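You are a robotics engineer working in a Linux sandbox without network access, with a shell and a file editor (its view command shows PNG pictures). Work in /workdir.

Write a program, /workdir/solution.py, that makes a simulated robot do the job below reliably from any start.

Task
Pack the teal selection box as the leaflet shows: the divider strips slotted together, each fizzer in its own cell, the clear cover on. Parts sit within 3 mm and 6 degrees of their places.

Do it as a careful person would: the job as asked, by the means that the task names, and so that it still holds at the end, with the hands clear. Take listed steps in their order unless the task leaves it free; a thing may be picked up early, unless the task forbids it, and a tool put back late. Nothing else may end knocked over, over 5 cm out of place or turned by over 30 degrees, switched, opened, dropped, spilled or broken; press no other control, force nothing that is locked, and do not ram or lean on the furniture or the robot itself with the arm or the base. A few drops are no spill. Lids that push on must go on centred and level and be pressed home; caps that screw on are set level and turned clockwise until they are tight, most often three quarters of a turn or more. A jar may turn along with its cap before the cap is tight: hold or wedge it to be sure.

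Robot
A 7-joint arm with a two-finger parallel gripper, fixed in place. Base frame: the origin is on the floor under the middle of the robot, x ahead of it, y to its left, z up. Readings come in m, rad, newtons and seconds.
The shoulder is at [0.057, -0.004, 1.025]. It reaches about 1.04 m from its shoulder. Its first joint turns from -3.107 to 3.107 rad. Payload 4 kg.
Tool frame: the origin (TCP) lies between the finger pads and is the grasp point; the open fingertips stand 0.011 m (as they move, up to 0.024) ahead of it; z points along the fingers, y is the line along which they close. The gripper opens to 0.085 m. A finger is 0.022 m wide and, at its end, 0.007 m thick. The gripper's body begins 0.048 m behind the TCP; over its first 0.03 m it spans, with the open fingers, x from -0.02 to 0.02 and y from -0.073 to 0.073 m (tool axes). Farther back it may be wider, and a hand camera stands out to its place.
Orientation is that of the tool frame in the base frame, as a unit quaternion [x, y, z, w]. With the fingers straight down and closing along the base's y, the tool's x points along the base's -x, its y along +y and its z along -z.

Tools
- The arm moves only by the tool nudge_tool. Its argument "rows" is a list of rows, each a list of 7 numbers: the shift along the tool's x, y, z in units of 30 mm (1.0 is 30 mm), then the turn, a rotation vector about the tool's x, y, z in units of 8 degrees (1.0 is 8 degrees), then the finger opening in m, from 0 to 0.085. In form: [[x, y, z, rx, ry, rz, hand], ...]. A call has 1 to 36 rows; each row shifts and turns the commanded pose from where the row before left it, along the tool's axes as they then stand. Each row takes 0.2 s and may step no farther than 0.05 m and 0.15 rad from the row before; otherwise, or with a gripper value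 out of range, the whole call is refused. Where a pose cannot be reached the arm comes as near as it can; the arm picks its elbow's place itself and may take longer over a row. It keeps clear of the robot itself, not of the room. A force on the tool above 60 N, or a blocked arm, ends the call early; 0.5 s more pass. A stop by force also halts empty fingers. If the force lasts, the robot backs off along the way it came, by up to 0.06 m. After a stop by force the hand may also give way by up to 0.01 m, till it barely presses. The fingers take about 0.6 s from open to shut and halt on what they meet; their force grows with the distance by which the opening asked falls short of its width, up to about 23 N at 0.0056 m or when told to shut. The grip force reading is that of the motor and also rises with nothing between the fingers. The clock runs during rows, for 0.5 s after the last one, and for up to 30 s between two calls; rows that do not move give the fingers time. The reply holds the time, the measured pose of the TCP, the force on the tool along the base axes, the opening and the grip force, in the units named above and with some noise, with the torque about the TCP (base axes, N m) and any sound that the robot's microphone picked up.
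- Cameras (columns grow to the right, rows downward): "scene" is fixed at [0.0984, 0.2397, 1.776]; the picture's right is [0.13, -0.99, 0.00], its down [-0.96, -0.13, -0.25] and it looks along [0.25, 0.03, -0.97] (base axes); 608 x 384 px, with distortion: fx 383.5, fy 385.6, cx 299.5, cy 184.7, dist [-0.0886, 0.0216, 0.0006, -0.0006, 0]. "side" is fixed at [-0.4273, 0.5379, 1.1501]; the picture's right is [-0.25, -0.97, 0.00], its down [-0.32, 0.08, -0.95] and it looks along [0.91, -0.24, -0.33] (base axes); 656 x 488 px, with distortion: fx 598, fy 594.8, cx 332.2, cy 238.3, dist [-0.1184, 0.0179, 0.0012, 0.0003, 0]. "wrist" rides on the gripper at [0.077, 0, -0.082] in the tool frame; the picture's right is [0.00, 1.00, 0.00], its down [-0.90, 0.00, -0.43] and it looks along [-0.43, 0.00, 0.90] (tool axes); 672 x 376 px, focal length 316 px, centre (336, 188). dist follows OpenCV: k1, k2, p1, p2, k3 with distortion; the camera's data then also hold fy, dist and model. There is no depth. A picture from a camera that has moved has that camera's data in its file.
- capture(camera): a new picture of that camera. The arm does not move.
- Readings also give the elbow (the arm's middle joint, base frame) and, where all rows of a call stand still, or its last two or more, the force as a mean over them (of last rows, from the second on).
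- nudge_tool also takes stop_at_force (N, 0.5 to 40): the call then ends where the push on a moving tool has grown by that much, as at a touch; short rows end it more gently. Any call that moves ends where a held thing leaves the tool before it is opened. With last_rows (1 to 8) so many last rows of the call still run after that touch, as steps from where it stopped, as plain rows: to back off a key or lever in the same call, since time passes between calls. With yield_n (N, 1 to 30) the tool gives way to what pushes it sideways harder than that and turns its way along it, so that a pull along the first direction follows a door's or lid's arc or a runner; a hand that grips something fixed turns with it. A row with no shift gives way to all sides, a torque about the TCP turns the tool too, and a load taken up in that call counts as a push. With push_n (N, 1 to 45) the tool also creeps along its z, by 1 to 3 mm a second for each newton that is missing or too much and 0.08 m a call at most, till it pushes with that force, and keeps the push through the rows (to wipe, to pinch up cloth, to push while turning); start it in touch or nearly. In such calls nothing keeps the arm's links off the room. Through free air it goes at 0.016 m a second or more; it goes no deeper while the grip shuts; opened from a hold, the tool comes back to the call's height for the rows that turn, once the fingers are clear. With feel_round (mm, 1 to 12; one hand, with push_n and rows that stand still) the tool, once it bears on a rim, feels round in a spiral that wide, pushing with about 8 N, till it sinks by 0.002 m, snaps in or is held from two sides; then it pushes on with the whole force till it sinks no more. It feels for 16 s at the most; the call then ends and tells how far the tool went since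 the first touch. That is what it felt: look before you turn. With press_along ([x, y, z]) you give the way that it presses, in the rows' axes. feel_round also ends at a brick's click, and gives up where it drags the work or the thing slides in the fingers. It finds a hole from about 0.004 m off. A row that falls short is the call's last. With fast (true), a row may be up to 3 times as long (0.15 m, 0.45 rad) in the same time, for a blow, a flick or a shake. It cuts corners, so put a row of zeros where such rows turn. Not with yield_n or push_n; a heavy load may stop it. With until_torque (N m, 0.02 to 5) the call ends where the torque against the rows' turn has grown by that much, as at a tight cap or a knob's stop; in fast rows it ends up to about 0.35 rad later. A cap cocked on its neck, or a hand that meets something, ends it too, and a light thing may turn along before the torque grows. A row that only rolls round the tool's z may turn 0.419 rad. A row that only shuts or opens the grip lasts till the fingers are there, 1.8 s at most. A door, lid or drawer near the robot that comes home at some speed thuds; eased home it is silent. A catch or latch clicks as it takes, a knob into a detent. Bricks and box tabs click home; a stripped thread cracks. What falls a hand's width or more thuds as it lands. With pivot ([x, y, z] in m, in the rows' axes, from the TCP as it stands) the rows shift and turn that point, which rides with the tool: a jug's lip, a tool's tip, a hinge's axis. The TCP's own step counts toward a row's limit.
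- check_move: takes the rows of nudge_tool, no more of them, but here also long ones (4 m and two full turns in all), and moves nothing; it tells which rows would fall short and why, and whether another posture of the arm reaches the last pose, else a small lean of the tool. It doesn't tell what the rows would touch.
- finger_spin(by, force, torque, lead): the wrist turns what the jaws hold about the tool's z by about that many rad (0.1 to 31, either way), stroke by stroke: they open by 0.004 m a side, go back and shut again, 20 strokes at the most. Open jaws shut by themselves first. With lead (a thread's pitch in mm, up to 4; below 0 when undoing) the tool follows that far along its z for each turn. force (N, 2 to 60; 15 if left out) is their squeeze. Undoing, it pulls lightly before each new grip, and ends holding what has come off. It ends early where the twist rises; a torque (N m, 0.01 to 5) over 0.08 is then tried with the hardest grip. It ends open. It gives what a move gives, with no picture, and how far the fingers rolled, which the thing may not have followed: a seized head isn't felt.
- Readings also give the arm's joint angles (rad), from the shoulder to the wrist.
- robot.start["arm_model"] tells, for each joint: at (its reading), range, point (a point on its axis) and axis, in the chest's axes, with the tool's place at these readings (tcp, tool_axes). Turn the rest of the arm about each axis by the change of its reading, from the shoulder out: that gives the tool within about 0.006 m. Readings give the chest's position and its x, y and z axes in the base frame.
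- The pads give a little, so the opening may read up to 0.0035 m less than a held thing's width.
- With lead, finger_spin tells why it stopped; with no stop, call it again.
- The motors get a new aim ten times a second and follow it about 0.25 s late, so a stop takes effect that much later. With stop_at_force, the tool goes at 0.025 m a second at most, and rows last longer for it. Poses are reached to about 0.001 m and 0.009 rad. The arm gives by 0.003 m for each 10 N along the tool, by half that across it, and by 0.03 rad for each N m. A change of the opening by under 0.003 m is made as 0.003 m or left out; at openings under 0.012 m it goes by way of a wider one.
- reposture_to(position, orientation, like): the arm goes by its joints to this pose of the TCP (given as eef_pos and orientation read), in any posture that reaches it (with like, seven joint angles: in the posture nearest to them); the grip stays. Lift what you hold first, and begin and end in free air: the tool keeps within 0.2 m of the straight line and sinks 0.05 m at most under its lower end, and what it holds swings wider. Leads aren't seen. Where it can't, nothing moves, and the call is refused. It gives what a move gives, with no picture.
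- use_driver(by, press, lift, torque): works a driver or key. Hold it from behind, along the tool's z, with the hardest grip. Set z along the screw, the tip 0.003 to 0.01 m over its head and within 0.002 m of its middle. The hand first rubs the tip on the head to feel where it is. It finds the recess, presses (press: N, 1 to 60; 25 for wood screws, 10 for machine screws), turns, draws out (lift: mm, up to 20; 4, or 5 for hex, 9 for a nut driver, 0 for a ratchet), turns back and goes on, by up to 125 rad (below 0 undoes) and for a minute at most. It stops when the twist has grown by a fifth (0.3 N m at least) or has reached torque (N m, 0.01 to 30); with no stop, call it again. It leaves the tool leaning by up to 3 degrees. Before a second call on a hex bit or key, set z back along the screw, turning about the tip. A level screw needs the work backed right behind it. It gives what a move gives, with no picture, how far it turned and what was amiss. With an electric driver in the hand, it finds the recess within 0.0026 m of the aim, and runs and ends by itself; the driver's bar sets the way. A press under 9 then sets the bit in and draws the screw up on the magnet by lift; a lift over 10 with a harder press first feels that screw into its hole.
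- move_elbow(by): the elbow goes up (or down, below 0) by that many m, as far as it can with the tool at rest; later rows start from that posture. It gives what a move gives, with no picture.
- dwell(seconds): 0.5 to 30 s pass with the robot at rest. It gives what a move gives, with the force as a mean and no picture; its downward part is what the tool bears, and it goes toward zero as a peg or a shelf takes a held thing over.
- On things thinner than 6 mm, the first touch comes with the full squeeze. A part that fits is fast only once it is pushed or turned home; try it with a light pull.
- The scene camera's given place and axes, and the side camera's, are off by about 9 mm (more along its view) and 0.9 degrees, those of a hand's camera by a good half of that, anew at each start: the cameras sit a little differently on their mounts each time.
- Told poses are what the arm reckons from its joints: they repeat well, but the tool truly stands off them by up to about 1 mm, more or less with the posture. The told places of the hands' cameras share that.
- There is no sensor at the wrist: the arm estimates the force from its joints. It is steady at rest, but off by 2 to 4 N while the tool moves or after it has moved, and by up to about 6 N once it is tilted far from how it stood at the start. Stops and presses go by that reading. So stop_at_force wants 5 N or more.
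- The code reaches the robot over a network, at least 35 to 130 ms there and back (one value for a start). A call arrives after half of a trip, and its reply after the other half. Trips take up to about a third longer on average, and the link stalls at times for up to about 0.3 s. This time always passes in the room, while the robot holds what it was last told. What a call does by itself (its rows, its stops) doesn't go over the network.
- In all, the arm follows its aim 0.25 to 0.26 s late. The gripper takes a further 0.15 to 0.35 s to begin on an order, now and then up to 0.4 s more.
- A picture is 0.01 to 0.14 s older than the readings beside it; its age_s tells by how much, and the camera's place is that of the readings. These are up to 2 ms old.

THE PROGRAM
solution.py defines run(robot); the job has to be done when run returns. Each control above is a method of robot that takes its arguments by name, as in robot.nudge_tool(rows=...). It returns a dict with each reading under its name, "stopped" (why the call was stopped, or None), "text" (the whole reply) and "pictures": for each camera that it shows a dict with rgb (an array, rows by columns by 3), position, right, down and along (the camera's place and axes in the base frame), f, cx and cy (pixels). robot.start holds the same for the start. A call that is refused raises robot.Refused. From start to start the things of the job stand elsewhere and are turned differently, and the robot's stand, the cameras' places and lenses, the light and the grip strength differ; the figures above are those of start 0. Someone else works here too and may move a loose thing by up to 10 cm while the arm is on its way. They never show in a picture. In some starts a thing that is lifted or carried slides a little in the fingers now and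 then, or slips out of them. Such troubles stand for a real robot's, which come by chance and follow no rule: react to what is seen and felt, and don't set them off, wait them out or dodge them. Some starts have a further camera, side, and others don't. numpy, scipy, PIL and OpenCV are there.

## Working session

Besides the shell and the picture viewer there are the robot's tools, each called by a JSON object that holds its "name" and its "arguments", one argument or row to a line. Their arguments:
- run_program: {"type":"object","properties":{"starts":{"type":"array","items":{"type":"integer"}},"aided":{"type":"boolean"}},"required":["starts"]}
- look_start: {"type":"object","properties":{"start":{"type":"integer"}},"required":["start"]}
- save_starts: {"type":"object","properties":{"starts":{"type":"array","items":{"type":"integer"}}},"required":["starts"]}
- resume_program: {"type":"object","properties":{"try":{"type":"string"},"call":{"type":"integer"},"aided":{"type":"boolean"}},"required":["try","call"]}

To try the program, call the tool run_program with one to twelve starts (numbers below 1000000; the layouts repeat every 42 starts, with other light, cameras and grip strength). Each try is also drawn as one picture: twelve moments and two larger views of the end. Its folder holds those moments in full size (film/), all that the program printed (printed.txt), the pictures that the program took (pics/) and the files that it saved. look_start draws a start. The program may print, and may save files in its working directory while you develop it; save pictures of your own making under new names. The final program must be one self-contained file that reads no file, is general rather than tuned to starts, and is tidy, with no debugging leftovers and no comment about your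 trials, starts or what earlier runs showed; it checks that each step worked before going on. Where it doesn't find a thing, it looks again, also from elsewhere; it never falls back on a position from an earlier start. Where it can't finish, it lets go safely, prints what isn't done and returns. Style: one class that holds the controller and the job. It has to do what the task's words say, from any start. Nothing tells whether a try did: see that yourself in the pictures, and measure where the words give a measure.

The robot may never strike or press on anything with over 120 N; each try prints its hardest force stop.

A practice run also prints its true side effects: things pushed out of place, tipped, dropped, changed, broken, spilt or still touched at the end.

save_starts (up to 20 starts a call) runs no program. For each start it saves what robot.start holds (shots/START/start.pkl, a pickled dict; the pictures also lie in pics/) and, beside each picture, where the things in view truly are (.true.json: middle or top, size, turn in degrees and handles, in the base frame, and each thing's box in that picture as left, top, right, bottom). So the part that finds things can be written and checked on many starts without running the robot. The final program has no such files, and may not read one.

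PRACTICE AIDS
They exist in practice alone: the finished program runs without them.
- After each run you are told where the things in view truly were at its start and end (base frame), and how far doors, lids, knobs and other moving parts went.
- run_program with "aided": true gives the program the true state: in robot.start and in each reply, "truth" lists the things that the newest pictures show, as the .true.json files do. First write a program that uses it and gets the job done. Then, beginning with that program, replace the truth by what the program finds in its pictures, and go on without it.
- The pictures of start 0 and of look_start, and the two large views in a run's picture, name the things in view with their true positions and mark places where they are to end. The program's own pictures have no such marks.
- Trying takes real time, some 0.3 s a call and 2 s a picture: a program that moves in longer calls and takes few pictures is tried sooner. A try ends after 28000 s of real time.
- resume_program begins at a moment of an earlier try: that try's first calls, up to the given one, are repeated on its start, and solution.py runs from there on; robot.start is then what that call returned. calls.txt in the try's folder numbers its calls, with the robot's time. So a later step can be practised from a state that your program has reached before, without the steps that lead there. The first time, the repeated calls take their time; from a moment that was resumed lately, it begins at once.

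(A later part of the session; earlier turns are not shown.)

```bash
cd /workdir; cat src/a_head.py src/b_arm.py
```

```text
"""Pack the selection box: slot the dividers in, fill the cells, put the cover on.

Everything is found with the hand camera, whose mount is first calibrated on the box.
Poses are 4x4 matrices in the base frame, lengths are in metres.
"""
from functools import partial
from types import SimpleNamespace

import cv2
import numpy as np
from scipy.optimize import least_squares
from scipy.spatial.transform import Rotation

MM = 0.001
DEG = np.pi / 180
UP = np.array([0.0, 0.0, 1.0])

# The work place. Heights are above the table top.
TABLE = 0.74
BOARD = 0.0075
CLEAR, CLEAR_OF_FIZZERS = 0.068, 0.048
SURVEY, SURVEY_LADEN = 0.42, 0.26
WIDE, NARROW = 0.085, 0.012
HOPELESS = 100

# The hand camera's nominal place and axes (right, down, along) in the tool frame.
CAMERA = np.array([[0, -0.90283, -0.43, 0.077],
                   [1, 0, 0, 0],
                   [0, -0.43, 0.90283, -0.0817],
                   [0, 0, 0, 1]])

# The box: origin on the table under its middle, label on the -y wall.
TRAY = np.array([0.107, 0.056])
RIM, PLINTH, FLOOR = 0.028, 0.008, 0.004
PITCH = np.array([0.052, 0.053])

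# The strips in the leaflet's order: origin in the middle of the top edge.
# Their length, where they stand in the rack, and their place in the box (x, turn in degrees).
LONG, SHORT, STRIP_HEIGHT, STRIP_THICK = 0.206, 0.104, 0.022, 0.003
STRIPS = {"long strip": (LONG, (0, 0), (0, 0)),
          "middle strip": (SHORT, (-0.061, -0.023), (0, 90)),
          "left strip": (SHORT, (0.061, -0.023), (-PITCH[0], 90)),
          "right strip": (SHORT, (0, -0.046), (PITCH[0], 90))}

# The fizzers in the leaflet's order: origin in the middle, axes as the box's once packed.
# Their cell, colour (as chroma), symmetry, the line to close the fingers along, and how far
# they turn as the fingers open (both in degrees).
FIZZERS = {"heart": ((-1.5, 0.5), (0.35, 0.15), 1, 90, -4),
           "star": ((-0.5, 0.5), (0.06, -0.54), 5, 90, 0),
           "egg": ((0.5, 0.5), (-0.27, 0.27), 1, 0, 0),
           "round": ((1.5, 0.5), (0.3, -0.31), 12, 0, 0),
           "clover": ((-1.5, -0.5), (-0.34, -0.235), 4, 45, 0),
           "flower": ((-0.5, -0.5), (0.105, 0.36), 6, 0, -3),
           "square": ((0.5, -0.5), (0.55, 0.02), 4, 0, 0),
           "hexagon": ((1.5, -0.5), (-0.02, 0.01), 6, 0, 0)}
TALL = 0.032
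SET_DOWN_LEANS = np.array([-20, 10, 55]) * DEG

# The cover: origin in the middle of its lower edge, with a ribbon across and a bow on top.
COVER = np.array([0.11, 0.059])
COVER_HEIGHT, RIBBON, BOW = 0.0352, 0.005, 0.018

# The leaflet: origin in the middle of its lower edge, leaning back along +y.
LEAFLET_WIDTH, LEAFLET_SLOPE = 0.42, 54 * DEG


def pose(x=0.0, y=0.0, z=0.0, yaw=0.0):
    c, s = np.cos(yaw), np.sin(yaw)
    return np.array([[c, -s, 0, x], [s, c, 0, y], [0, 0, 1, z], [0, 0, 0, 1]], float)


def turn(rotvec):
    out = np.eye(4)
    out[:3, :3] = cv2.Rodrigues(np.array(rotvec, float))[0]
    return out


def rotvec(frame):
    return Rotation.from_matrix(frame[:3, :3]).as_rotvec()


def inverse(frame):
    out = np.eye(4)
    out[:3, :3] = frame[:3, :3].T
    out[:3, 3] = -out[:3, :3] @ frame[:3, 3]
    return out


def apply(frame, points):
    return np.asarray(points, float) @ frame[:3, :3].T + frame[:3, 3]


def shifted(frame, by):
    out = frame.copy()
    out[:3, 3] += by
    return out


def nudged(frame, step):
    """The frame shifted by step[:3] and turned about its origin by step[3:], in base axes."""
    out = turn(step[3:]) @ frame
    out[:3, 3] = frame[:3, 3] + step[:3]
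    return out


def wrap(angle, period=2 * np.pi):
    return (angle + period / 2) % period - period / 2


def yaw_of(frame):
    return np.arctan2(frame[1, 0], frame[0, 0])


def tilt_of(frame):
    return np.arccos(np.clip(frame[2, 2], -1, 1))


def hand_pose(point, heading, lean=0.0):
    """Fingers down at a point, the camera looking along the heading."""
    return pose(*point, heading) @ np.diag([-1.0, 1, -1, 1]) @ turn([0, lean, 0])


def righted(tool, most):
    """The tool's pose with no more than this lean."""
    axis, lean = np.cross(UP, tool[:3, 2]), np.arccos(np.clip(-tool[2, 2], -1, 1))
    return tool if lean <= most else nudged(tool, np.r_[0, 0, 0, axis / np.sin(lean) * (lean - most)])


def heading_of(tool):
    ahead = np.cross(tool[:3, 1], UP) - tool[:3, 0]
    return np.arctan2(ahead[1], ahead[0])


def finger_reach(opening):
    """How far the fingertips stand ahead of the TCP."""
    return np.sqrt(0.057 ** 2 - (opening / 2 - 0.005) ** 2) - 0.0325


def hand_blocks(opening):
    """The hand as blocks in the tool frame, each by two opposite corners."""
    tip, half = finger_reach(opening), opening / 2
    side = np.array([[(-0.011, half, tip - 0.036), (0.011, half + 0.007, tip)],
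                     [(-0.013, 0, -0.048), (0.013, half + 0.022, tip - 0.04)],
                     [(-0.02, 0, -0.078), (0.02, 0.06 + 0.3 * half, -0.048)],
                     [(-0.058, 0, -0.11), (0.1, 0.02, -0.075)],
                     [(0.04, 0, -0.15), (0.09, 0.045, -0.13)],
                     [(-0.04, 0, -0.2), (0.04, 0.04, -0.09)],
                     [(-0.04, 0, -0.32), (0.04, 0.04, -0.26)]])
    return np.sort(np.vstack([side, side * [1, -1, 1]]), axis=1)


def corners(blocks):
    return np.asarray(blocks)[..., grid(*[(0, 1)] * 3), (0, 1, 2)].reshape(-1, 3)


def gap(points, frame, blocks):
    """The least distance from points to blocks that are given in a frame; below zero inside."""
    local, blocks = apply(inverse(frame), points)[:, None], np.reshape(blocks, (-1, 2, 3))
    beyond = np.maximum(blocks[:, 0] - local, local - blocks[:, 1])
    return (np.linalg.norm(np.maximum(beyond, 0), axis=2) + np.minimum(beyond.max(2), 0)).min()


def grid(*axes):
    return np.stack(np.meshgrid(*axes, indexing="ij"), -1).reshape(-1, len(axes))


def ramp(value, low, high):
    return np.clip((value - low) / (high - low), 0, 1)


def sample(image, pixels):
    pixels = pixels.astype(np.float32)
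    return cv2.remap(image, pixels[..., 0], pixels[..., 1], cv2.INTER_LINEAR)


def segments(lines):
    """Points, tangents and outward directions along (start, end, outward, count) lines."""
    parts = [(np.linspace(a, b, n), np.tile(np.subtract(b, a), (n, 1)), np.tile(out, (n, 1)))
             for a, b, out, n in lines]
    return [np.vstack(column).astype(float) for column in zip(*parts)]


def box_sides(half, low, high, eye, axes=(0, 1)):
    """The lines that bound a block as seen from a point: the foot of near sides, the top of far ones."""
    lines = []
    for axis, side in grid(axes, (1, -1)):
        out, span = np.eye(3)[axis] * side, np.eye(3)[1 - axis] * max(half[1 - axis] - 0.004, 0.0007)
        middle = out * half[axis] + UP * (low if eye @ out > half[axis] else high)
        lines.append((middle - span, middle + span, out, 6 + int(half[1 - axis] / 0.0026)))
    return segments(lines)


# Each cue gives, for colours, a signal that falls across the thing's outline, and how much
# a colour looks like the thing.
def teal_cue(rgb, least=0.02):
    r, g, b = np.moveaxis(rgb, -1, 0)
    return (g + b) / 2 - r, ramp((np.minimum(g, b) - r) / (r + g + b + 12), least, least + 0.07)


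def white_cue(rgb):
    low, high = rgb.min(-1), rgb.max(-1)
    return low, ramp((high - low) / (high + 8), 0.32, 0.18) * ramp(low, 35, 60)


def haze_cue(rgb):
    return rgb[..., 2], np.ones(rgb.shape[:-1])


def contrast(rgb):
    """Colours along a line, with shading played down."""
    grey = rgb.mean(-1, keepdims=True)
    return (rgb - 0.67 * grey) * 110 / (grey.mean(-2, keepdims=True) + 30)


def chroma(rgb):
    logs = np.log(np.maximum(rgb, 0) + 10)
    return logs[..., ::2] - logs[..., 1:2]


def enclosure(rgb):
    """For each cell of a plan view, the share of directions in which an edge lies 6 to 13 cells away."""
    slopes, light = np.stack(np.gradient(rgb, axis=(0, 1)), -1), cv2.blur(rgb.mean(2), (9, 9)) + 20
    offsets, total = np.moveaxis(np.mgrid[-13:14, -13:14], 0, -1), 0
    for angle in np.arange(12) * 30 * DEG:
        out, across = pose(yaw=angle)[:2, :2]
        spoke = (offsets @ out > 6) & (np.abs(offsets @ across) < 0.7)
        edge = ramp(np.linalg.norm(slopes @ out, axis=2) / light, 0.06, 0.16)
        total = total + cv2.dilate(edge, spoke.astype(np.uint8), borderValue=0) / 12
    return cv2.GaussianBlur(total, (0, 0), 1)


def fizzer_outline(name):
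    t = np.arange(60) * 6 * DEG
    sin, cos = np.sin(t), np.cos(t)
    if name == "heart":
        return np.c_[18.3 * sin ** 3, 2.9 + 1.145 * np.cos(np.outer(t, (1, 2, 3, 4))) @ (13, -5, -2, -1)] * MM
    if name == "egg":
        return np.c_[15 * sin * (1 - 0.16 * cos), 18.9 * cos] * MM
    radius = {"star": 15.7 + 4.25 * np.cos(5 * t), "round": 17.4, "clover": 15.8 + 3 * np.cos(4 * t),
              "flower": 15.75 + 2.7 * np.cos(6 * t), "square": 15.45 / (sin ** 6 + cos ** 6) ** (1 / 6),
              "hexagon": 16.9 / np.cos(t % (60 * DEG) - 30 * DEG)}[name]
    return np.c_[radius * sin, radius * cos] * MM


def fizzer_rings(name):
    """The outline at the flat foot, and at three heights of the rounded top."""
    outline = fizzer_outline(name)
    return np.array([np.c_[outline * scale, np.full(len(outline), TALL / 2 - depth)]
                     for depth, scale in ((TALL, 1), (0.0055, 1), (0.0018, 0.93), (0, 0.79))])


class Packer:
    def __init__(self, robot):
        self.robot = robot
        self.reading = robot.start
        self.opening = WIDE
        model = robot.start["arm_model"]
        joints = np.array(model["point"])
        self.shoulder = np.r_[joints[0, :2], joints[1, 2]] + robot.start["chest position"]
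        self.links = np.linalg.norm(joints[[3, 5]] - joints[[1, 3]], axis=1)
        self.hand_length = np.linalg.norm(joints[5] - model["tcp"])

        self.mount, self.bias, self.white = np.zeros(6), np.zeros(3), np.zeros(2)
        self.aimed = self.tool
        self.box = self.leaflet = None
        self.part = self.held = None
        self.strips = [self.new_part(name, corners([(-length / 2, -STRIP_THICK / 2, -STRIP_HEIGHT), (length / 2, STRIP_THICK / 2, 0)]),
                                     pose(x, 0, FLOOR + STRIP_HEIGHT, yaw * DEG), 2, self.seek_strip,
                                     play=(0.003, 0.001, 0, 0, 0, 0.01), length=length, rack=rack)
                       for name, (length, rack, (x, yaw)) in STRIPS.items()]
        self.fizzers = [self.new_part(name + " fizzer", fizzer_rings(name).reshape(-1, 3),
                                      pose(*PITCH * cell, FLOOR + TALL / 2), symmetry, self.seek_fizzer,
                                      shape=name, colour=np.array(colour), closing=closing * DEG, twist=twist * DEG, spot=None)
                        for name, (cell, colour, symmetry, closing, twist) in FIZZERS.items()]
        self.cover = self.new_part("cover", corners([(*-COVER, 0), (*COVER, COVER_HEIGHT)]), pose(z=PLINTH), 2,
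                                   self.seek_cover, play=(0.002, 0.001, 0.002, 0.01, 0.03, 0.02))

    @staticmethod
    def new_part(name, points, place, symmetry, seek, **more):
        """A part: its hull, its place in the box, the turns that leave it alike, and how its outline is sought."""
        turns = [pose(yaw=2 * np.pi * k / symmetry) for k in range(symmetry)]
        return SimpleNamespace(name=name, points=points, place=place, turns=turns, seek=seek,
                               frame=None, packed=False, misses=[], **more)

    # ------------------------------------------------------------------ the arm

    @property
    def tool(self):
        out = np.eye(4)
        out[:3, :3] = Rotation.from_quat(self.reading["orientation"]).as_matrix()
        out[:3, 3] = self.reading["eef_pos"] + self.bias
        return out

    def stretch(self, tool):
        """From the shoulder to the wrist."""
        return apply(tool, (0, 0, -self.hand_length)) - self.shoulder

    def spare_reach(self, tool):
        return self.links.sum() - np.linalg.norm(self.stretch(tool))

    def wrist(self, tool):
        """How far the wrist is bent down, and how far it is rolled, at a pose with the elbow up."""
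        (upper, fore), stretch = self.links, self.stretch(tool)
        length, side = np.linalg.norm(stretch), np.cross(UP, stretch) / np.hypot(*stretch[:2])
        droop = np.arccos(np.clip((length ** 2 + fore ** 2 - upper ** 2) / (2 * length * fore), -1, 1))
        forearm = apply(turn(side * droop), stretch / length)
        axis = np.cross(forearm, tool[:3, 2])
        return np.arctan2(axis @ side, forearm @ tool[:3, 2]), np.arctan2(axis @ tool[:3, 0], -axis @ tool[:3, 1])

    def strain(self, tool):
        """A cost that grows as a pose nears the ends of the arm's reach or of the wrist's range."""
        spare = min(map(self.spare_reach, (tool, tool @ pose(z=-0.05), shifted(tool, UP * 0.04))))
        bend, roll = np.abs(np.subtract(self.wrist(tool), (68 * DEG, 0)))
        return (0.3 * roll + 4 * ramp(roll, 140 * DEG, 170 * DEG) + 2 * ramp(spare, 0.02, 0.008) + 3 * ramp(bend, 35 * DEG, 46 * DEG)
                + HOPELESS * (ramp(spare, 0.008, 0.002) + ramp(bend, 46 * DEG, 56 * DEG) + ramp(spare, 0.4, 0.5)))

    def back_gap(self, points):
        """How far points are from the leaflet and from the things that stand beside it."""
        if self.leaflet is None:
            return np.inf
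        half = LEAFLET_WIDTH / 2
        return min(gap(points, self.leaflet @ turn([LEAFLET_SLOPE, 0, 0]), [(-half, 0, -0.04), (half, 0.33, 0)]),
                   gap(points, self.leaflet, [(0.33, 0.01, -0.1), (0.8, 0.4, 0.15), (-0.8, 0.01, -0.1), (-0.33, 0.4, 0.02)]))

    def crowding(self, tool, opening, part):
        """A cost that grows as the hand comes near anything but this part, or near a grasp that missed it."""
        blocks = hand_blocks(opening)
        hand = apply(tool, corners(blocks))
        below = min(hand[:, 2].min() - TABLE - BOARD, gap(hand, self.box, [(*-TRAY, 0), (*TRAY, RIM)]))
        beside = [self.back_gap(hand)] + [gap([other.spot], tool, blocks) - 0.021 for other in self.fizzers
                                          if other is not part and other.spot is not None]
        if self.cover is not part and self.cover.frame is not None:
            beside += [gap(hand, self.cover.frame, self.cover.points[[0, -1]]),
                       gap(apply(self.cover.frame, self.cover.points), tool, blocks)]
        missed = sum(np.abs((tool - miss) * (1, 1, 1, 50)).max() < 0.25 for miss in part.misses)
        return (3000 * max(0.0008 - below, 0) + 2000 * max(0.001 - min(beside), 0)
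                + 2 * ramp(min(beside), 0.008, 0.001) + 3 * missed)

    def turn_to(self, goal):
        """The turn about the vertical that takes the hand to a pose within the wrist's range."""
        tool, roll = self.tool, self.reading["joint angles"][6]
        short = wrap(heading_of(goal) - heading_of(tool))
        end = roll + wrap(self.wrist(tool)[1] - roll) + short
        end += wrap(self.wrist(goal)[1] - end)
        return short - 2 * np.pi * np.sign(end) if abs(end) > 185 * DEG else short

    def raise_elbow(self):
        """Brings the elbow back up if it has swung to a side."""
        stretch, elbow = self.stretch(self.tool), self.reading["elbow"] - self.shoulder
        side = np.cross(UP, stretch) / np.hypot(*stretch[:2])
        if abs(elbow @ side) > max(0.35 * elbow @ np.cross(stretch, side) / np.linalg.norm(stretch), 0.04):
            self.reading = self.robot.move_elbow(by=0.4)

    def line(self, start, goal, step, spin=None):
        """Poses along a straight line, drawn in where the arm would be stretched out."""
        spin = wrap(heading_of(goal) - heading_of(start)) if spin is None else spin
        rest = rotvec(inverse(pose(yaw=spin) @ start) @ goal)
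        shift = goal[:3, 3] - start[:3, 3]
        count = int(max(np.linalg.norm(shift) / step, (abs(spin) + np.linalg.norm(rest)) / 0.14)) + 1
        way = []
        for share in np.arange(1, count + 1) / count:
            now = pose(yaw=spin * share) @ start @ turn(rest * share)
            now[:3, 3] = start[:3, 3] + shift * share
            way.append(shifted(now, self.stretch(now) * (1.5, 1.5, 0) * min(self.spare_reach(now) - 0.005, 0)))
        return way

    def follow(self, way, **options):
        """Takes the tool through these poses; false if it was stopped or fell short."""
        for first in range(0, len(way), 30):
            rows = []
            for now in way[first:first + 30]:
                delta, self.aimed = inverse(self.aimed) @ now, now
                count = int(max(np.linalg.norm(delta[:3, 3]) / 0.049, np.linalg.norm(rotvec(delta)) / 0.149)) + 1
                rows += [[*(delta[:3, 3] / 0.03 / count), *(rotvec(delta) / (8 * DEG) / count), self.opening]] * count
            self.reading = self.robot.nudge_tool(rows=np.array(rows[:36], float).tolist(), **options)
            error = np.r_[self.tool[:3, 3] - self.aimed[:3, 3], rotvec(self.tool @ inverse(self.aimed))]
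            if self.reading["stopped"] or np.linalg.norm(error[:3]) > 0.006 or np.linalg.norm(error[3:]) > 0.05:
                self.note("short", inverse(self.aimed) @ self.tool, self.reading["joint angles"])
                self.aimed = self.tool
                return False
        if not options:
            self.aimed = nudged(self.aimed, 0.4 * error)
        return True

    def move(self, *goals, step=0.02, **options):
        way = [self.aimed]
        for goal in goals:
            way += self.line(way[-1], goal, step)
        return self.follow(way[1:], **options)

    def travel(self, goal, step=0.035):
        """Up until the hand and its load pass over everything, across with the turn that the wrist allows, and down."""
        start, spin = self.aimed, self.turn_to(goal)
        clear = CLEAR_OF_FIZZERS if self.part in self.fizzers else CLEAR
        points = corners(hand_blocks(self.opening))
        if self.part is not None:
            points = np.vstack([points, apply(self.held, self.part.points)])
        for top in min(start[2, 3], goal[2, 3]) + np.arange(35) * 0.01:
            high, over = (shifted(end, UP * max(top - end[2, 3], 0)) for end in (start, goal))
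            ends = [righted(end, 25 * DEG) if abs(spin) > 20 * DEG else end for end in (high, over)]
            across = self.line(high, ends[0], step)[:-1] + self.line(*ends, step, spin) + self.line(ends[1], over, step)
            swept = np.vstack([apply(tool, points) for tool in [high] + across])
            if swept[:, 2].min() > TABLE + clear and self.back_gap(swept) > 0.006:
                break
        legs = [list(leg) for leg in np.array_split(across, int(abs(spin) / (100 * DEG)) + 1)]
        if top > start[2, 3] + MM:
            legs[0] = self.line(start, high, step / 2) + legs[0]
        if top > goal[2, 3] + MM:
            legs[-1] += self.line(over, goal, step / 2)
            legs[-1] += legs[-1][-1:]
        for leg in legs:
            self.raise_elbow()
            if not self.follow(leg):
                return False
        return True

    def grip(self, opening):
        self.opening = float(np.clip(opening, 0, WIDE))
        self.reading = self.robot.nudge_tool(rows=[[0] * 6 + [self.opening]] * 2)
        return self.reading["grip_width"]
```

```bash
cd /workdir; cat src/c_cam.py src/d_box.py
```

```text
    # ------------------------------------------------------------------ the cameras

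    def look(self, camera="wrist"):
        picture = self.robot.capture(camera=camera)["pictures"][camera]
        view = self.view_of(picture)
        if camera == "wrist":
            view.tool = view.told @ inverse(CAMERA)
            view.opening = self.reading["grip_width"]
            self.bias = view.tool[:3, 3] - self.reading["eef_pos"]
            self.mask_fingers(view)
        return view

    @staticmethod
    def view_of(picture):
        told = np.eye(4)
        u, _, v = np.linalg.svd(np.array([picture["right"], picture["down"], picture["along"]]).T)
        told[:3, :3], told[:3, 3] = u @ v, picture["position"]
        rgb = np.asarray(picture["rgb"], np.float32)
        return SimpleNamespace(rgb=rgb, told=told, tool=None, free=np.ones(rgb.shape[:2], np.float32),
                               focal=np.array([picture["f"], picture.get("fy", picture["f"])]),
                               centre=np.array([picture["cx"], picture["cy"]]) - 0.5,
                               dist=picture.get("dist"))

    def eye(self, view, mount=None):
        if view.tool is None:
            return view.told
        return view.tool @ nudged(CAMERA, self.mount if mount is None else mount)

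    def project(self, view, points, mount=None):
        seen = apply(inverse(self.eye(view, mount)), points)
        flat = seen[..., :2] / np.maximum(seen[..., 2:], MM)
        if view.dist is not None:
            square = np.minimum((flat ** 2).sum(-1, keepdims=True), 1.5)
            flat = flat * (1 + view.dist[0] * square + view.dist[1] * square ** 2)
        return flat * view.focal + view.centre

    def blank(self, view, points, margin, free=None):
        hull = cv2.convexHull(np.clip(self.project(view, points), -4000, 4000).astype(np.int32))
        free = view.free if free is None else free
        cv2.fillConvexPoly(free, hull, 0)
        cv2.polylines(free, [hull], True, 0, 2 * margin)

    def mask_fingers(self, view):
        tip, half = finger_reach(view.opening), view.opening / 2
        margin = 3 if self.mount.any() else 18
        for side in (1, -1):
            pad = grid([-0.011, 0.011], [half, half + 0.008], [tip, tip - 0.04])
            link = grid([-0.016, 0.016], [half, half + 0.035], [tip - 0.038, -0.05])
            for part in (pad, link):
                self.blank(view, apply(view.tool, part * [1, side, 1]), margin)
        cv2.rectangle(view.free, (0, 0), view.free.shape[::-1], 0, 6)

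    def aim(self, point, distance, heading, lean=0.0, aside=0.0):
        """The tool pose from which a point is seen from this far, tipped and raised as reach and room ask."""
        tool = hand_pose((0, 0, 0), heading, lean)
        tool = shifted(tool, -apply(tool @ CAMERA, (-aside, -0.08 * distance, distance)))
        axis = np.cross(point, UP) / np.hypot(*point[:2])
        for tip in np.arange(0, 0.8, 0.04):
            goal = shifted(turn(axis * tip) @ tool, point)
            hand = apply(goal, corners(hand_blocks(WIDE)))
            lift = max(TABLE + CLEAR - hand[:, 2].min(), 0)
            while self.back_gap(hand + UP * lift) < 0.012:
                lift += 0.01
            goal = shifted(goal, UP * lift)
            if self.spare_reach(goal) > 0.012:
                break
        return goal

    def plan_view(self, view, middle, half, height, cell):
        """The picture laid on a level plane: colours, where they are known, and each cell's place."""
        steps = np.arange(-half, half, cell)
        places = grid(middle[0] + steps, middle[1] + steps, [TABLE + height]).reshape(len(steps), -1, 3)
        pixels = self.project(view, places)
        return sample(view.rgb, pixels), sample(view.free, pixels), places

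    @staticmethod
    def match(scores, places, patches, yaws):
        """Best score and pose of a pattern of (x, y, half length, half width, weight) patches."""
        cell = places[1, 0, 0] - places[0, 0, 0]
        size = int(max(np.hypot(abs(x) + a, abs(y) + b) for x, y, a, b, _ in patches) / cell) + 2
        steps = np.arange(-size, size + 1) * cell
        best = (-np.inf, None)
        for yaw in yaws:
            local = grid(steps, steps) @ pose(yaw=yaw)[:2, :2]
            kernel = 0
            for x, y, a, b, weight in patches:
                inside = ramp(np.abs(local - (x, y)) - (a, b), cell / 2, -cell / 2).prod(1)
                kernel = kernel + weight * inside / inside.sum()
            response = cv2.filter2D(scores.astype(np.float32), -1, kernel.reshape(len(steps), -1),
                                    borderType=cv2.BORDER_CONSTANT)
            peak = np.unravel_index(response.argmax(), response.shape)
            if response[peak] > best[0]:
                best = (response[peak], pose(*places[peak], yaw))
        return best

    def edges(self, view, frame, outline, cue, reach, unlike=0.0):
        """Seeks a thing's outline across each of its points: points, pixels, normals, found, in view.

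        The more unlike is asked for, the less an edge counts that has the thing's colour on both sides."""
        points, tangents, outward = outline
        at = self.project(view, apply(frame, points))
        along = self.project(view, apply(frame, points + 1e-3 * tangents)) - at
        along /= np.linalg.norm(along, axis=1, keepdims=True) + 1e-12
        normal = along[:, ::-1] * (1, -1)
        away = self.project(view, apply(frame, points + 1e-4 * outward)) - at
        normal *= np.where((normal * away).sum(1, keepdims=True) < 0, -1, 1)
        steps = np.arange(-reach - 3, reach + 3.1, 0.5)
        line = at[:, None] + steps[:, None] * normal[:, None]
        signal, like = cue(sum(sample(view.rgb, line + side * along[:, None]) for side in (-1.5, 0, 1.5)) / 3)
        fall = signal[:, :-2] - signal[:, 2:]
        if fall.ndim == 3:
            fall = np.linalg.norm(fall, axis=2)
        like = np.maximum(like[:, :-12], like[:, 3:-9]) * (1 - unlike * np.minimum(like[:, 12:], like[:, 9:-3]))
        score = np.sqrt(np.maximum(fall[:, 5:-5], 0)) * like * sample(view.free, line[:, 6:-6])
        each = np.arange(len(points))[:, None]
        peak = (score * (1 - 0.4 * (steps[6:-6] / reach) ** 2)).argmax(1)[:, None]
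        near = peak + 5 + np.arange(-3, 4)
        weight = np.maximum(fall[each, near] - 0.5 * fall[each, peak + 5], 0) + 1e-9
        offset = (weight * steps[near + 1]).sum(1) / weight.sum(1)
        found = score[each, peak][:, 0] > 1.8
        return points, at + offset[:, None] * normal, normal, found, sample(view.free, at[:, None])[:, 0] > 0.5

    def fit(self, views, start, seek, freedom, reaches, axes=None):
        """Fits a pose to the edges that seek finds; freedom is the doubt along and about the axes.

        Gives the pose and the share of the outline in view that lies on an edge."""
        frame, total = start, np.zeros(6)
        basis = np.kron(np.eye(2), (start if axes is None else axes)[:3, :3]) * np.maximum(freedom, 1e-9)
        for reach in reaches:
            found = [(view, *seek(view, frame, reach)) for view in views]
            scale = max(reach / 4, 0.6)
            for _ in range(3):
                matrix, vector, agree = np.eye(6), -total, []
                for view, points, pixels, normals, weight, visible in found:
                    eye, points = self.eye(view), apply(frame, points)
                    seen = apply(inverse(eye), points)
                    flat = seen[:, :2] / np.maximum(seen[:, 2:], MM)
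                    error = ((flat * view.focal + view.centre - pixels) * normals).sum(1)
                    slope = np.c_[normals, -(normals * flat).sum(1)] @ eye[:3, :3].T
                    slope *= view.focal[0] / np.maximum(seen[:, 2:], MM)
                    slope = np.c_[slope, np.cross(points - frame[:3, 3], slope)] @ basis
                    agree.append((weight * ramp(np.abs(error), 1.8, 0.8))[visible])
                    weight = weight * visible / (scale ** 2 + error ** 2 + error ** 4 / (3 * scale) ** 2)
                    matrix = matrix + slope.T @ (slope * weight[:, None])
                    vector = vector - slope.T @ (weight * error)
                total = total + np.linalg.solve(matrix, vector)
                frame = nudged(start, basis @ total)
        agree = np.concatenate(agree)
        return frame, agree.sum() / max(len(agree), 20)

    # ------------------------------------------------------------------ the box and the leaflet

    def balanced(self, rgb):
        return rgb * np.exp(-np.insert(self.white, 1, 0))

    def box_cue(self, rgb):
        """Teal, which is paler when seen through the held cover."""
        return teal_cue(self.balanced(rgb), -0.02) if self.part is self.cover else teal_cue(rgb)

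    def seek_box(self, view, frame, reach):
        eye = apply(inverse(frame), self.eye(view)[:3, 3])
        return self.edges(view, frame, box_sides(TRAY, PLINTH, RIM, eye), self.box_cue, reach, 0.7)

    def spot_box(self, view, middle, half):
        rgb, free, places = self.plan_view(view, middle, half, RIM, 0.004)
        a, b = TRAY
        patches = [(0, s * (b - 0.006), a, 0.005, 0.3) for s in (1, -1)]
        patches += [(s * (a - 0.006), 0, 0.005, b, 0.2) for s in (1, -1)]
        patches += [(0, s * (b + 0.016), a, 0.005, -0.5) for s in (1, -1)]
        patches += [(s * (a + 0.016), 0, 0.005, b, -0.5) for s in (1, -1)]
        score, frame = self.match(self.box_cue(rgb)[1] * free, places, patches, np.arange(0, 180, 4) * DEG)
        return score, shifted(frame, -UP * RIM)

    def fit_box(self, view, start, doubt=0.01):
        reaches = (14, 8, 4, 3) if doubt > 0.003 else (5, 3, 3)
        return self.fit([view], start, self.seek_box, (doubt, doubt, 0, 0, 0, 8 * doubt), reaches)

    def survey(self, point):
        """A picture from high over a point."""
        heading = np.arctan2(point[1], point[0]) - np.pi if self.leaflet is None else yaw_of(self.leaflet) - np.pi / 2
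        tool = hand_pose((point[0], point[1], TABLE + (SURVEY if self.part is None else SURVEY_LADEN)), heading, 0.25)
        self.travel(shifted(tool, -0.02 * tool[:3, 0]))
        return self.look()

    def find_box(self):
        """Seeks the box where it was last, or where the fixed camera sees teal, then all round."""
        if self.box is None:
            hint = self.spot_box(self.look("scene"), (0.3, 0.3), 0.7)[1][:3, 3]
        else:
            hint = self.box[:3, 3]
        bearing = np.arctan2(hint[1], hint[0])
        others = [0.6 * np.array([np.cos(bearing + a), np.sin(bearing + a)]) for a in (0, 0.6, -0.6, 1.2, -1.2)]
        for point in [hint[:2] * min(1, 0.72 / np.linalg.norm(hint[:2]))] + others:
            view = self.survey(point)
            score, frame = self.spot_box(view, point, 0.5)
            if score > 0.45:
                frame, share = self.fit_box(view, frame)
                if share > 0.4:
                    if self.box is not None and np.cos(yaw_of(frame) - yaw_of(self.box)) < 0:
                        frame = frame @ pose(yaw=np.pi)
                    self.box = frame
                    return view
        raise RuntimeError("the box was not found")

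    def find_leaflet(self, view):
        rgb, free, places = self.plan_view(view, self.box[:2, 3], 0.4, 0, 0.004)
        half = LEAFLET_WIDTH / 2
        patches = [(0, 0.012, half - 0.004, 0.01, 1), (0, -0.008, half, 0.005, -1)]
        patches += [(s * (half + 0.016), 0.006, 0.008, 0.006, -0.2) for s in (1, -1)]
        facing = np.arctan2(self.box[1, 3], self.box[0, 3]) - np.pi / 2
        score, frame = self.match(white_cue(rgb)[1] * free, places, patches, facing + np.arange(-45, 46) * DEG)
        if score > 0.4:
            self.leaflet = frame
            sheet = grid(np.linspace(-half, half, 60), np.linspace(0.003, 0.1, 20), [0])
            pixels = self.project(view, apply(frame @ turn([LEAFLET_SLOPE, 0, 0]), sheet))[None]
            paper = sample(view.rgb, pixels)
            self.white = np.median(chroma(paper[white_cue(paper)[1] * sample(view.free, pixels) > 0.5]), axis=0)
        return score > 0.4

    def calibrate(self):
        """Finds how the camera sits on its mount, from views of the box with the hand turned."""
        facing = yaw_of(self.leaflet) - np.pi / 2
        views, frames = [], []
        for spin, distance, lean, aside in ((0, 0.3, 0.2, 0.14), (0, 0.3, 0.2, -0.14), (0, 0.18, 0, 0),
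                                            (-85, 0.28, 0.2, 0.14), (-85, 0.28, 0.2, -0.14),
                                            (85, 0.21, 0.35, 0), (85, 0.23, 0, 0)):
            self.travel(self.aim(self.box[:3, 3] + UP * RIM, distance, facing + spin * DEG, lean, aside))
            views.append(self.look())
            frames.append(self.fit([views[-1]], self.box, self.seek_box, (0.01, 0.01, 0.005, 0, 0, 0.05), (20, 10, 5))[0])
        box = self.box
        for reach in (5, 4, 3, 3):
            found = [self.seek_box(view, frame, reach) for view, frame in zip(views, frames)]

            def errors(q):
                frame = pose(q[6], q[7], TABLE, q[8])
                return np.concatenate([((self.project(view, apply(frame, points), q[:6]) - pixels) * normals).sum(1)[ok & seen]
                                       for view, (points, pixels, normals, ok, seen) in zip(views, found)])

            start = np.r_[self.mount, box[:2, 3], yaw_of(box)]
            q = least_squares(errors, start, x_scale=0.01, loss="soft_l1", f_scale=0.4).x
            self.mount, box = q[:6], pose(q[6], q[7], TABLE, q[8])
            frames = [box] * len(views)
        shares = [self.fit([view], box, self.seek_box, np.zeros(6), (3,))[1] for view in views]
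        self.note("calibration", self.mount[:3] / MM, self.mount[3:] / DEG, shares, np.median(np.abs(errors(q))), box)
        if min(shares) < 0.55:
            self.mount = np.zeros(6)
            return False
        self.box = box
        return True

    def read_label(self):
        """Turns the box's frame so that the label is on its -y wall."""
        nearer = 0 if self.box[:2, 1] @ self.box[:2, 3] > 0 else np.pi
        for flip in (nearer, nearer + np.pi):
            frame = self.box @ pose(yaw=flip)
            options = [self.aim(frame[:3, 3], 0.3, yaw_of(frame) + a, 0, -0.15 * np.cos(a)) for a in (0, np.pi)]
            self.travel(min(options, key=lambda tool: abs(self.turn_to(tool))))
            view = self.look()
            frame, share = self.fit_box(view, frame)
            label = grid(np.linspace(-0.025, 0.025, 20), [-TRAY[1]], np.linspace(0.015, 0.022, 4))
            teal = teal_cue(sample(view.rgb, self.project(view, apply(frame, label))[None]))[1].mean()
            self.note("label", share, teal)
            if share > 0.5 and teal < 0.5:
                self.box = frame
                return True
        return False

    def watch_box(self, view, close=False):
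        """Updates the box's pose from a picture; false if it isn't where it was.

        A close picture may show too little of the box, and then only serves to refine its pose."""
        frame, share = self.fit_box(view, self.box, 0.001)
        if share < 0.8 and not close:
            frame, share = max([(frame, share), self.fit_box(view, self.box)], key=lambda fit: fit[1] + 0.05 * (fit[0] is frame))
        self.note("box", share, inverse(self.box) @ frame)
        if share > 0.5:
            self.box = frame
        return share > 0.5 or close

    def take_stock(self):
        for _ in range(3):
            view = self.find_box()
            if not self.find_leaflet(view) and not self.find_leaflet(self.survey(self.box[:2, 3] * 1.1)):
                continue
            if self.calibrate() and self.read_label():
                return
        raise RuntimeError("the box and the leaflet could not be measured")
```

```bash
cd /workdir; cat src/e_hold.py src/f_strip.py
```

```text
    # ------------------------------------------------------------------ taking and carrying a part

    def refit(self, part, views, start, freedom, reaches, axes=None):
        return self.fit(views, start, partial(part.seek, part), freedom, reaches, axes)

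    def descend(self, part, grasp):
        """Comes down on a grasp; false if something is in the way."""
        self.move(grasp @ pose(z=-0.02))
        self.move(grasp, grasp, step=0.004, stop_at_force=8)
        self.note("at grasp", inverse(grasp) @ self.tool)
        self.held = inverse(self.tool) @ part.frame
        self.held[1, 3] = (inverse(grasp) @ part.frame)[1, 3]
        return np.linalg.norm(self.tool[:3, 3] - grasp[:3, 3]) < 0.003

    def take(self, part, grasp, width):
        """Grips a part and lifts it; false if it isn't in the fingers then."""
        opening = self.opening
        if not (self.descend(part, grasp) and max(width - 0.006, MM) < self.grip(0) < width + 0.004):
            self.note("missed", self.reading["grip_width"], width)
            part.misses.append(grasp)
            self.release(opening)
            return False
        self.part = part
        self.note("T:gripped", part, self.tool @ self.held, self.reading["grip_width"], width, self.reading["finger_force"], self.held)
        self.move(shifted(self.aimed, UP * 0.015), step=0.005)
        return self.holding()

    def holding(self):
        """Whether the part is still in the fingers; if it isn't, notes where it left them."""
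        if self.part is not None and self.reading["stopped"]:
            self.grip(0)
        if self.part is not None and self.reading["grip_width"] < MM:
            self.note("LOST", self.part.name, self.tool)
            self.part.frame, self.part = self.tool @ self.held, None
        return self.part is not None

    def carry(self, goal, move):
        """Moves a held part, going on after a stop; false if it is lost on the way."""
        for _ in range(3):
            arrived = move(goal)
            if not self.holding() or arrived:
                return self.holding()
        raise RuntimeError("the arm could not carry the " + self.part.name)

    def release(self, opening):
        if self.part is not None:
            self.part.frame, self.part = self.tool @ self.held, None
        self.grip(opening)
        self.move(self.aimed @ pose(z=-0.035), step=0.01)

    def put_down(self, goal, opening):
        """Carries the held part over a pose of the tool, lowers it until it touches and lets go."""
        if self.carry(shifted(goal, UP * 0.015), self.travel):
            self.move(goal, step=0.003, stop_at_force=7)
            self.release(opening)

    def best_place(self, part, held):
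        """Of a part's equal places in the box, the one that the arm reaches best, after its cost."""
        places = [part.place @ spin for spin in part.turns]
        costs = [self.strain(tool) + 1000 * max(0.006 - self.back_gap(apply(tool, corners(hand_blocks(0.04)))), 0)
                 + 0.35 * abs(wrap(yaw_of(self.box @ place) - yaw_of(part.frame)))
                 for place in places for tool in [self.box @ place @ inverse(held)]]
        return min(costs), places[np.argmin(costs)]

    def see_held(self, view):
        """Measures a strip or the cover in the fingers, and masks what a held part hides."""
        part = self.part
        if part not in self.fizzers:
            frame, share = self.refit(part, [view], view.tool @ self.held, part.play, (8, 5, 3, 3), pose(yaw=heading_of(view.tool)))
            self.note("T:held", part, frame, share, inverse(view.tool @ self.held) @ frame)
            if share > 0.5:
                self.held = inverse(view.tool) @ frame
        else:
            self.note("T:held", part, view.tool @ self.held, 1, np.eye(4))
        if part is not self.cover:
            self.blank(view, apply(view.tool @ self.held, part.points), 5)

    def bring(self, heights):
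        """Takes the held part over its place, measuring it and the box at each height on the way down.

        Gives the tool's pose with the part in its place, or None if the part is lost."""
        level, unmoved, place = 0, False, self.best_place(self.part, self.held)[1]
        for _ in range(len(heights) + 6):
            goal = shifted(self.box @ place @ inverse(self.held), UP * heights[level])
            if not self.carry(goal, self.move if level else self.travel):
                return None
            view, before = self.look(), self.box
            self.see_held(view)
            if not self.watch_box(view, level > 0 or unmoved):
                self.find_box()
                if not self.holding():
                    return None
                unmoved = np.linalg.norm(self.box[:3, 3] - before[:3, 3]) < 0.004
                place = self.best_place(self.part, self.held)[1]
                continue
            seat = self.box @ place @ inverse(self.held)
            level += np.linalg.norm(seat[:2, 3] - goal[:2, 3]) < 0.004
            if level == len(heights):
                return seat
        raise RuntimeError("the box could not be seen under the " + self.part.name)

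    def ease_in(self, seat, swing, force):
        """Down to a seat, circling a little so that the held part finds its way in; gives the height left."""
        heights = np.arange(self.aimed[2, 3] - seat[2, 3], 0.002, -0.00035)
        way = [shifted(seat, (swing * np.cos(k), swing * np.sin(k), height)) for k, height in enumerate(heights)]
        self.follow(way + [shifted(seat, UP * height * MM) for height in (1.5, 1, 0, -1, -1.5, -1.5)], stop_at_force=force)
        self.note("eased", swing, inverse(seat) @ self.tool, self.reading["ft_force"], self.reading["moment"])
        return self.tool[2, 3] - seat[2, 3]

    def misplacement(self, part):
        """How far a part is from the nearest of its places, in length and in angle."""
        errors = [inverse(self.box @ part.place @ spin) @ part.frame for spin in part.turns]
        error = min(errors, key=lambda error: abs(yaw_of(error)))
        self.note("T:misplacement", part, part.frame, error)
        angle = tilt_of(error) if len(errors) > 6 else np.linalg.norm(rotvec(error))
        return np.linalg.norm(error[:3, 3]), angle

    def view_round(self, point, distance, stands):
        """Pictures of a point from several (turn from facing the robot, lean) stands."""
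        views = []
        for spin, lean in stands:
            self.travel(self.aim(point, distance, yaw_of(self.leaflet) + (spin - 90) * DEG, lean))
            views.append(self.look())
        return views

    # ------------------------------------------------------------------ the dividers

    def seek_strip(self, strip, view, frame, reach):
        """Seeks the whole outline of a held strip, and the top edge of one that stands."""
        half, side = strip.length / 2, STRIP_THICK / 2
        if strip is self.part:
            outline = box_sides((half, side), -STRIP_HEIGHT, 0, apply(inverse(frame), self.eye(view)[:3, 3]))
            return self.edges(view, frame, outline, lambda rgb: (contrast(self.balanced(rgb)), white_cue(rgb)[1]), reach)
        stops = [-half, half]
        if strip.length == LONG:
            stops = np.sort(np.r_[stops, grid(PITCH[0] * np.arange(-1, 2), [-0.0026, 0.0026]).sum(1)])
        lines = []
        for a, b in np.reshape(stops, (-1, 2)):
            lines += [((a + 0.003, s * side, 0), (b - 0.003, s * side, 0), (0, s, 0), int((b - a) / 0.004)) for s in (1, -1)]
            lines += [((x, -side / 3, 0), (x, side / 3, 0), (s, 0, 0), 4) for x, s in ((a, -1), (b, 1))]
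        return self.edges(view, frame, segments(lines), white_cue, reach)

    def find_rack(self):
        """Finds the strips that are still on their board, by the pattern of their top edges."""
        waiting = [strip for strip in self.strips if not strip.packed]
        patches = [(strip.rack[0], strip.rack[1] + aside, strip.length / 2, 0.0015, weight / len(waiting))
                   for strip in waiting for aside, weight in ((0, 1), (0.008, -0.24), (-0.008, -0.24))]
        for across in (0.3, 0.2, 0.4, -0.3):
            point = self.box[:3, 3] + across * self.leaflet[:3, 0] - 0.04 * self.leaflet[:3, 1]
            view, = self.view_round(point, 0.36, [(0, 0.3)])
            rgb, free, places = self.plan_view(view, point, 0.25, BOARD + STRIP_HEIGHT, 0.0012)
            low = np.log(rgb.min(-1) + 20)
            ridge = ramp(low - cv2.morphologyEx(low, cv2.MORPH_OPEN, np.ones((6, 6))), 0.05, 0.35) * free
            score, frame = self.match(ridge, places, patches, yaw_of(self.leaflet) + np.arange(-24, 25, 1.5) * DEG)
            self.note("rack", score, frame)
            if score > 0.4:
                for strip in waiting:
                    strip.frame = frame @ pose(*strip.rack)
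                score, frame = self.spot_cover(view, point, 0.3, BOARD)
                self.note("T:cover spot", self.cover, frame, score)
                self.cover.frame = frame if score > 0.45 else None
                return
        raise RuntimeError("the divider strips were not found")

    def pick_strip(self, strip):
        """Takes a standing strip so that its near end is right under the camera."""
        grasps = [spin @ hand_pose((0.07 - strip.length / 2, 0, 0.011 * np.sin(lean) - 0.0125), 0, lean) @ pose(z=-finger_reach(0))
                  for spin in strip.turns for lean in np.arange(0, 31, 5) * DEG]
        grasp = min(grasps, key=lambda grasp: self.strain(strip.frame @ grasp) + self.best_place(strip, inverse(grasp))[0]
                    + self.crowding(strip.frame @ grasp, NARROW, strip) + 2 * np.arccos(-grasp[2, 2]))
        self.opening = NARROW
        for move, back, up, doubt in ((self.travel, 0.02, 0.07, 0.006), (self.move, 0, 0.026, 0.002)):
            move(strip.frame @ grasp @ pose(x=back, z=-up))
            frame, share = self.refit(strip, [self.look()], strip.frame, (doubt, doubt, 0, 0, 0, 6 * doubt), (8, 5, 3, 3))
            self.note("T:strip", strip, frame, share, inverse(strip.frame) @ frame)
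            if share < 0.5:
                return False
            strip.frame = frame
        return self.take(strip, strip.frame @ grasp, STRIP_THICK)

    def insert_strip(self):
        for swing in (0.0008, 0.0014, 0.002):
            seat = self.bring((0.07, 0.03))
            if seat is None:
                return
            self.move(shifted(seat, UP * 0.026))
            if self.ease_in(seat, swing, 10) < 0.008 or not self.holding():
                break
        self.release(NARROW)

    def check_strip(self, strip):
        """Measures a strip in the box from both sides; true if it is seated."""
        seat = self.box @ strip.place
        heading = min((yaw_of(seat), yaw_of(seat) + np.pi), key=lambda a: abs(wrap(a - heading_of(self.tool))))
        views = []
        for aside in (-0.06, 0.06):
            self.travel(self.aim(seat[:3, 3], 0.1 + strip.length / 2, heading, 0.25, aside))
            views.append(self.look())
            if not self.watch_box(views[-1]):
                self.find_box()
        frame, share = self.refit(strip, views, self.box @ strip.place, (0.002, 0.002, 0.003, 0, 0.03, 0.02), (6, 4, 3, 3))
        self.note("check", share)
        if share < 0.5:
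            return False
        strip.frame = frame
        length, angle = self.misplacement(strip)
        return length < 0.0025 and angle * strip.length < 0.003

    def fit_dividers(self):
        self.find_rack()
        for strip in self.strips:
            for _ in range(4):
                if not self.pick_strip(strip):
                    self.find_rack()
                    continue
                self.insert_strip()
                strip.packed = self.check_strip(strip)
                if strip.packed:
                    break
            else:
                raise RuntimeError("the " + strip.name + " could not be seated")
```

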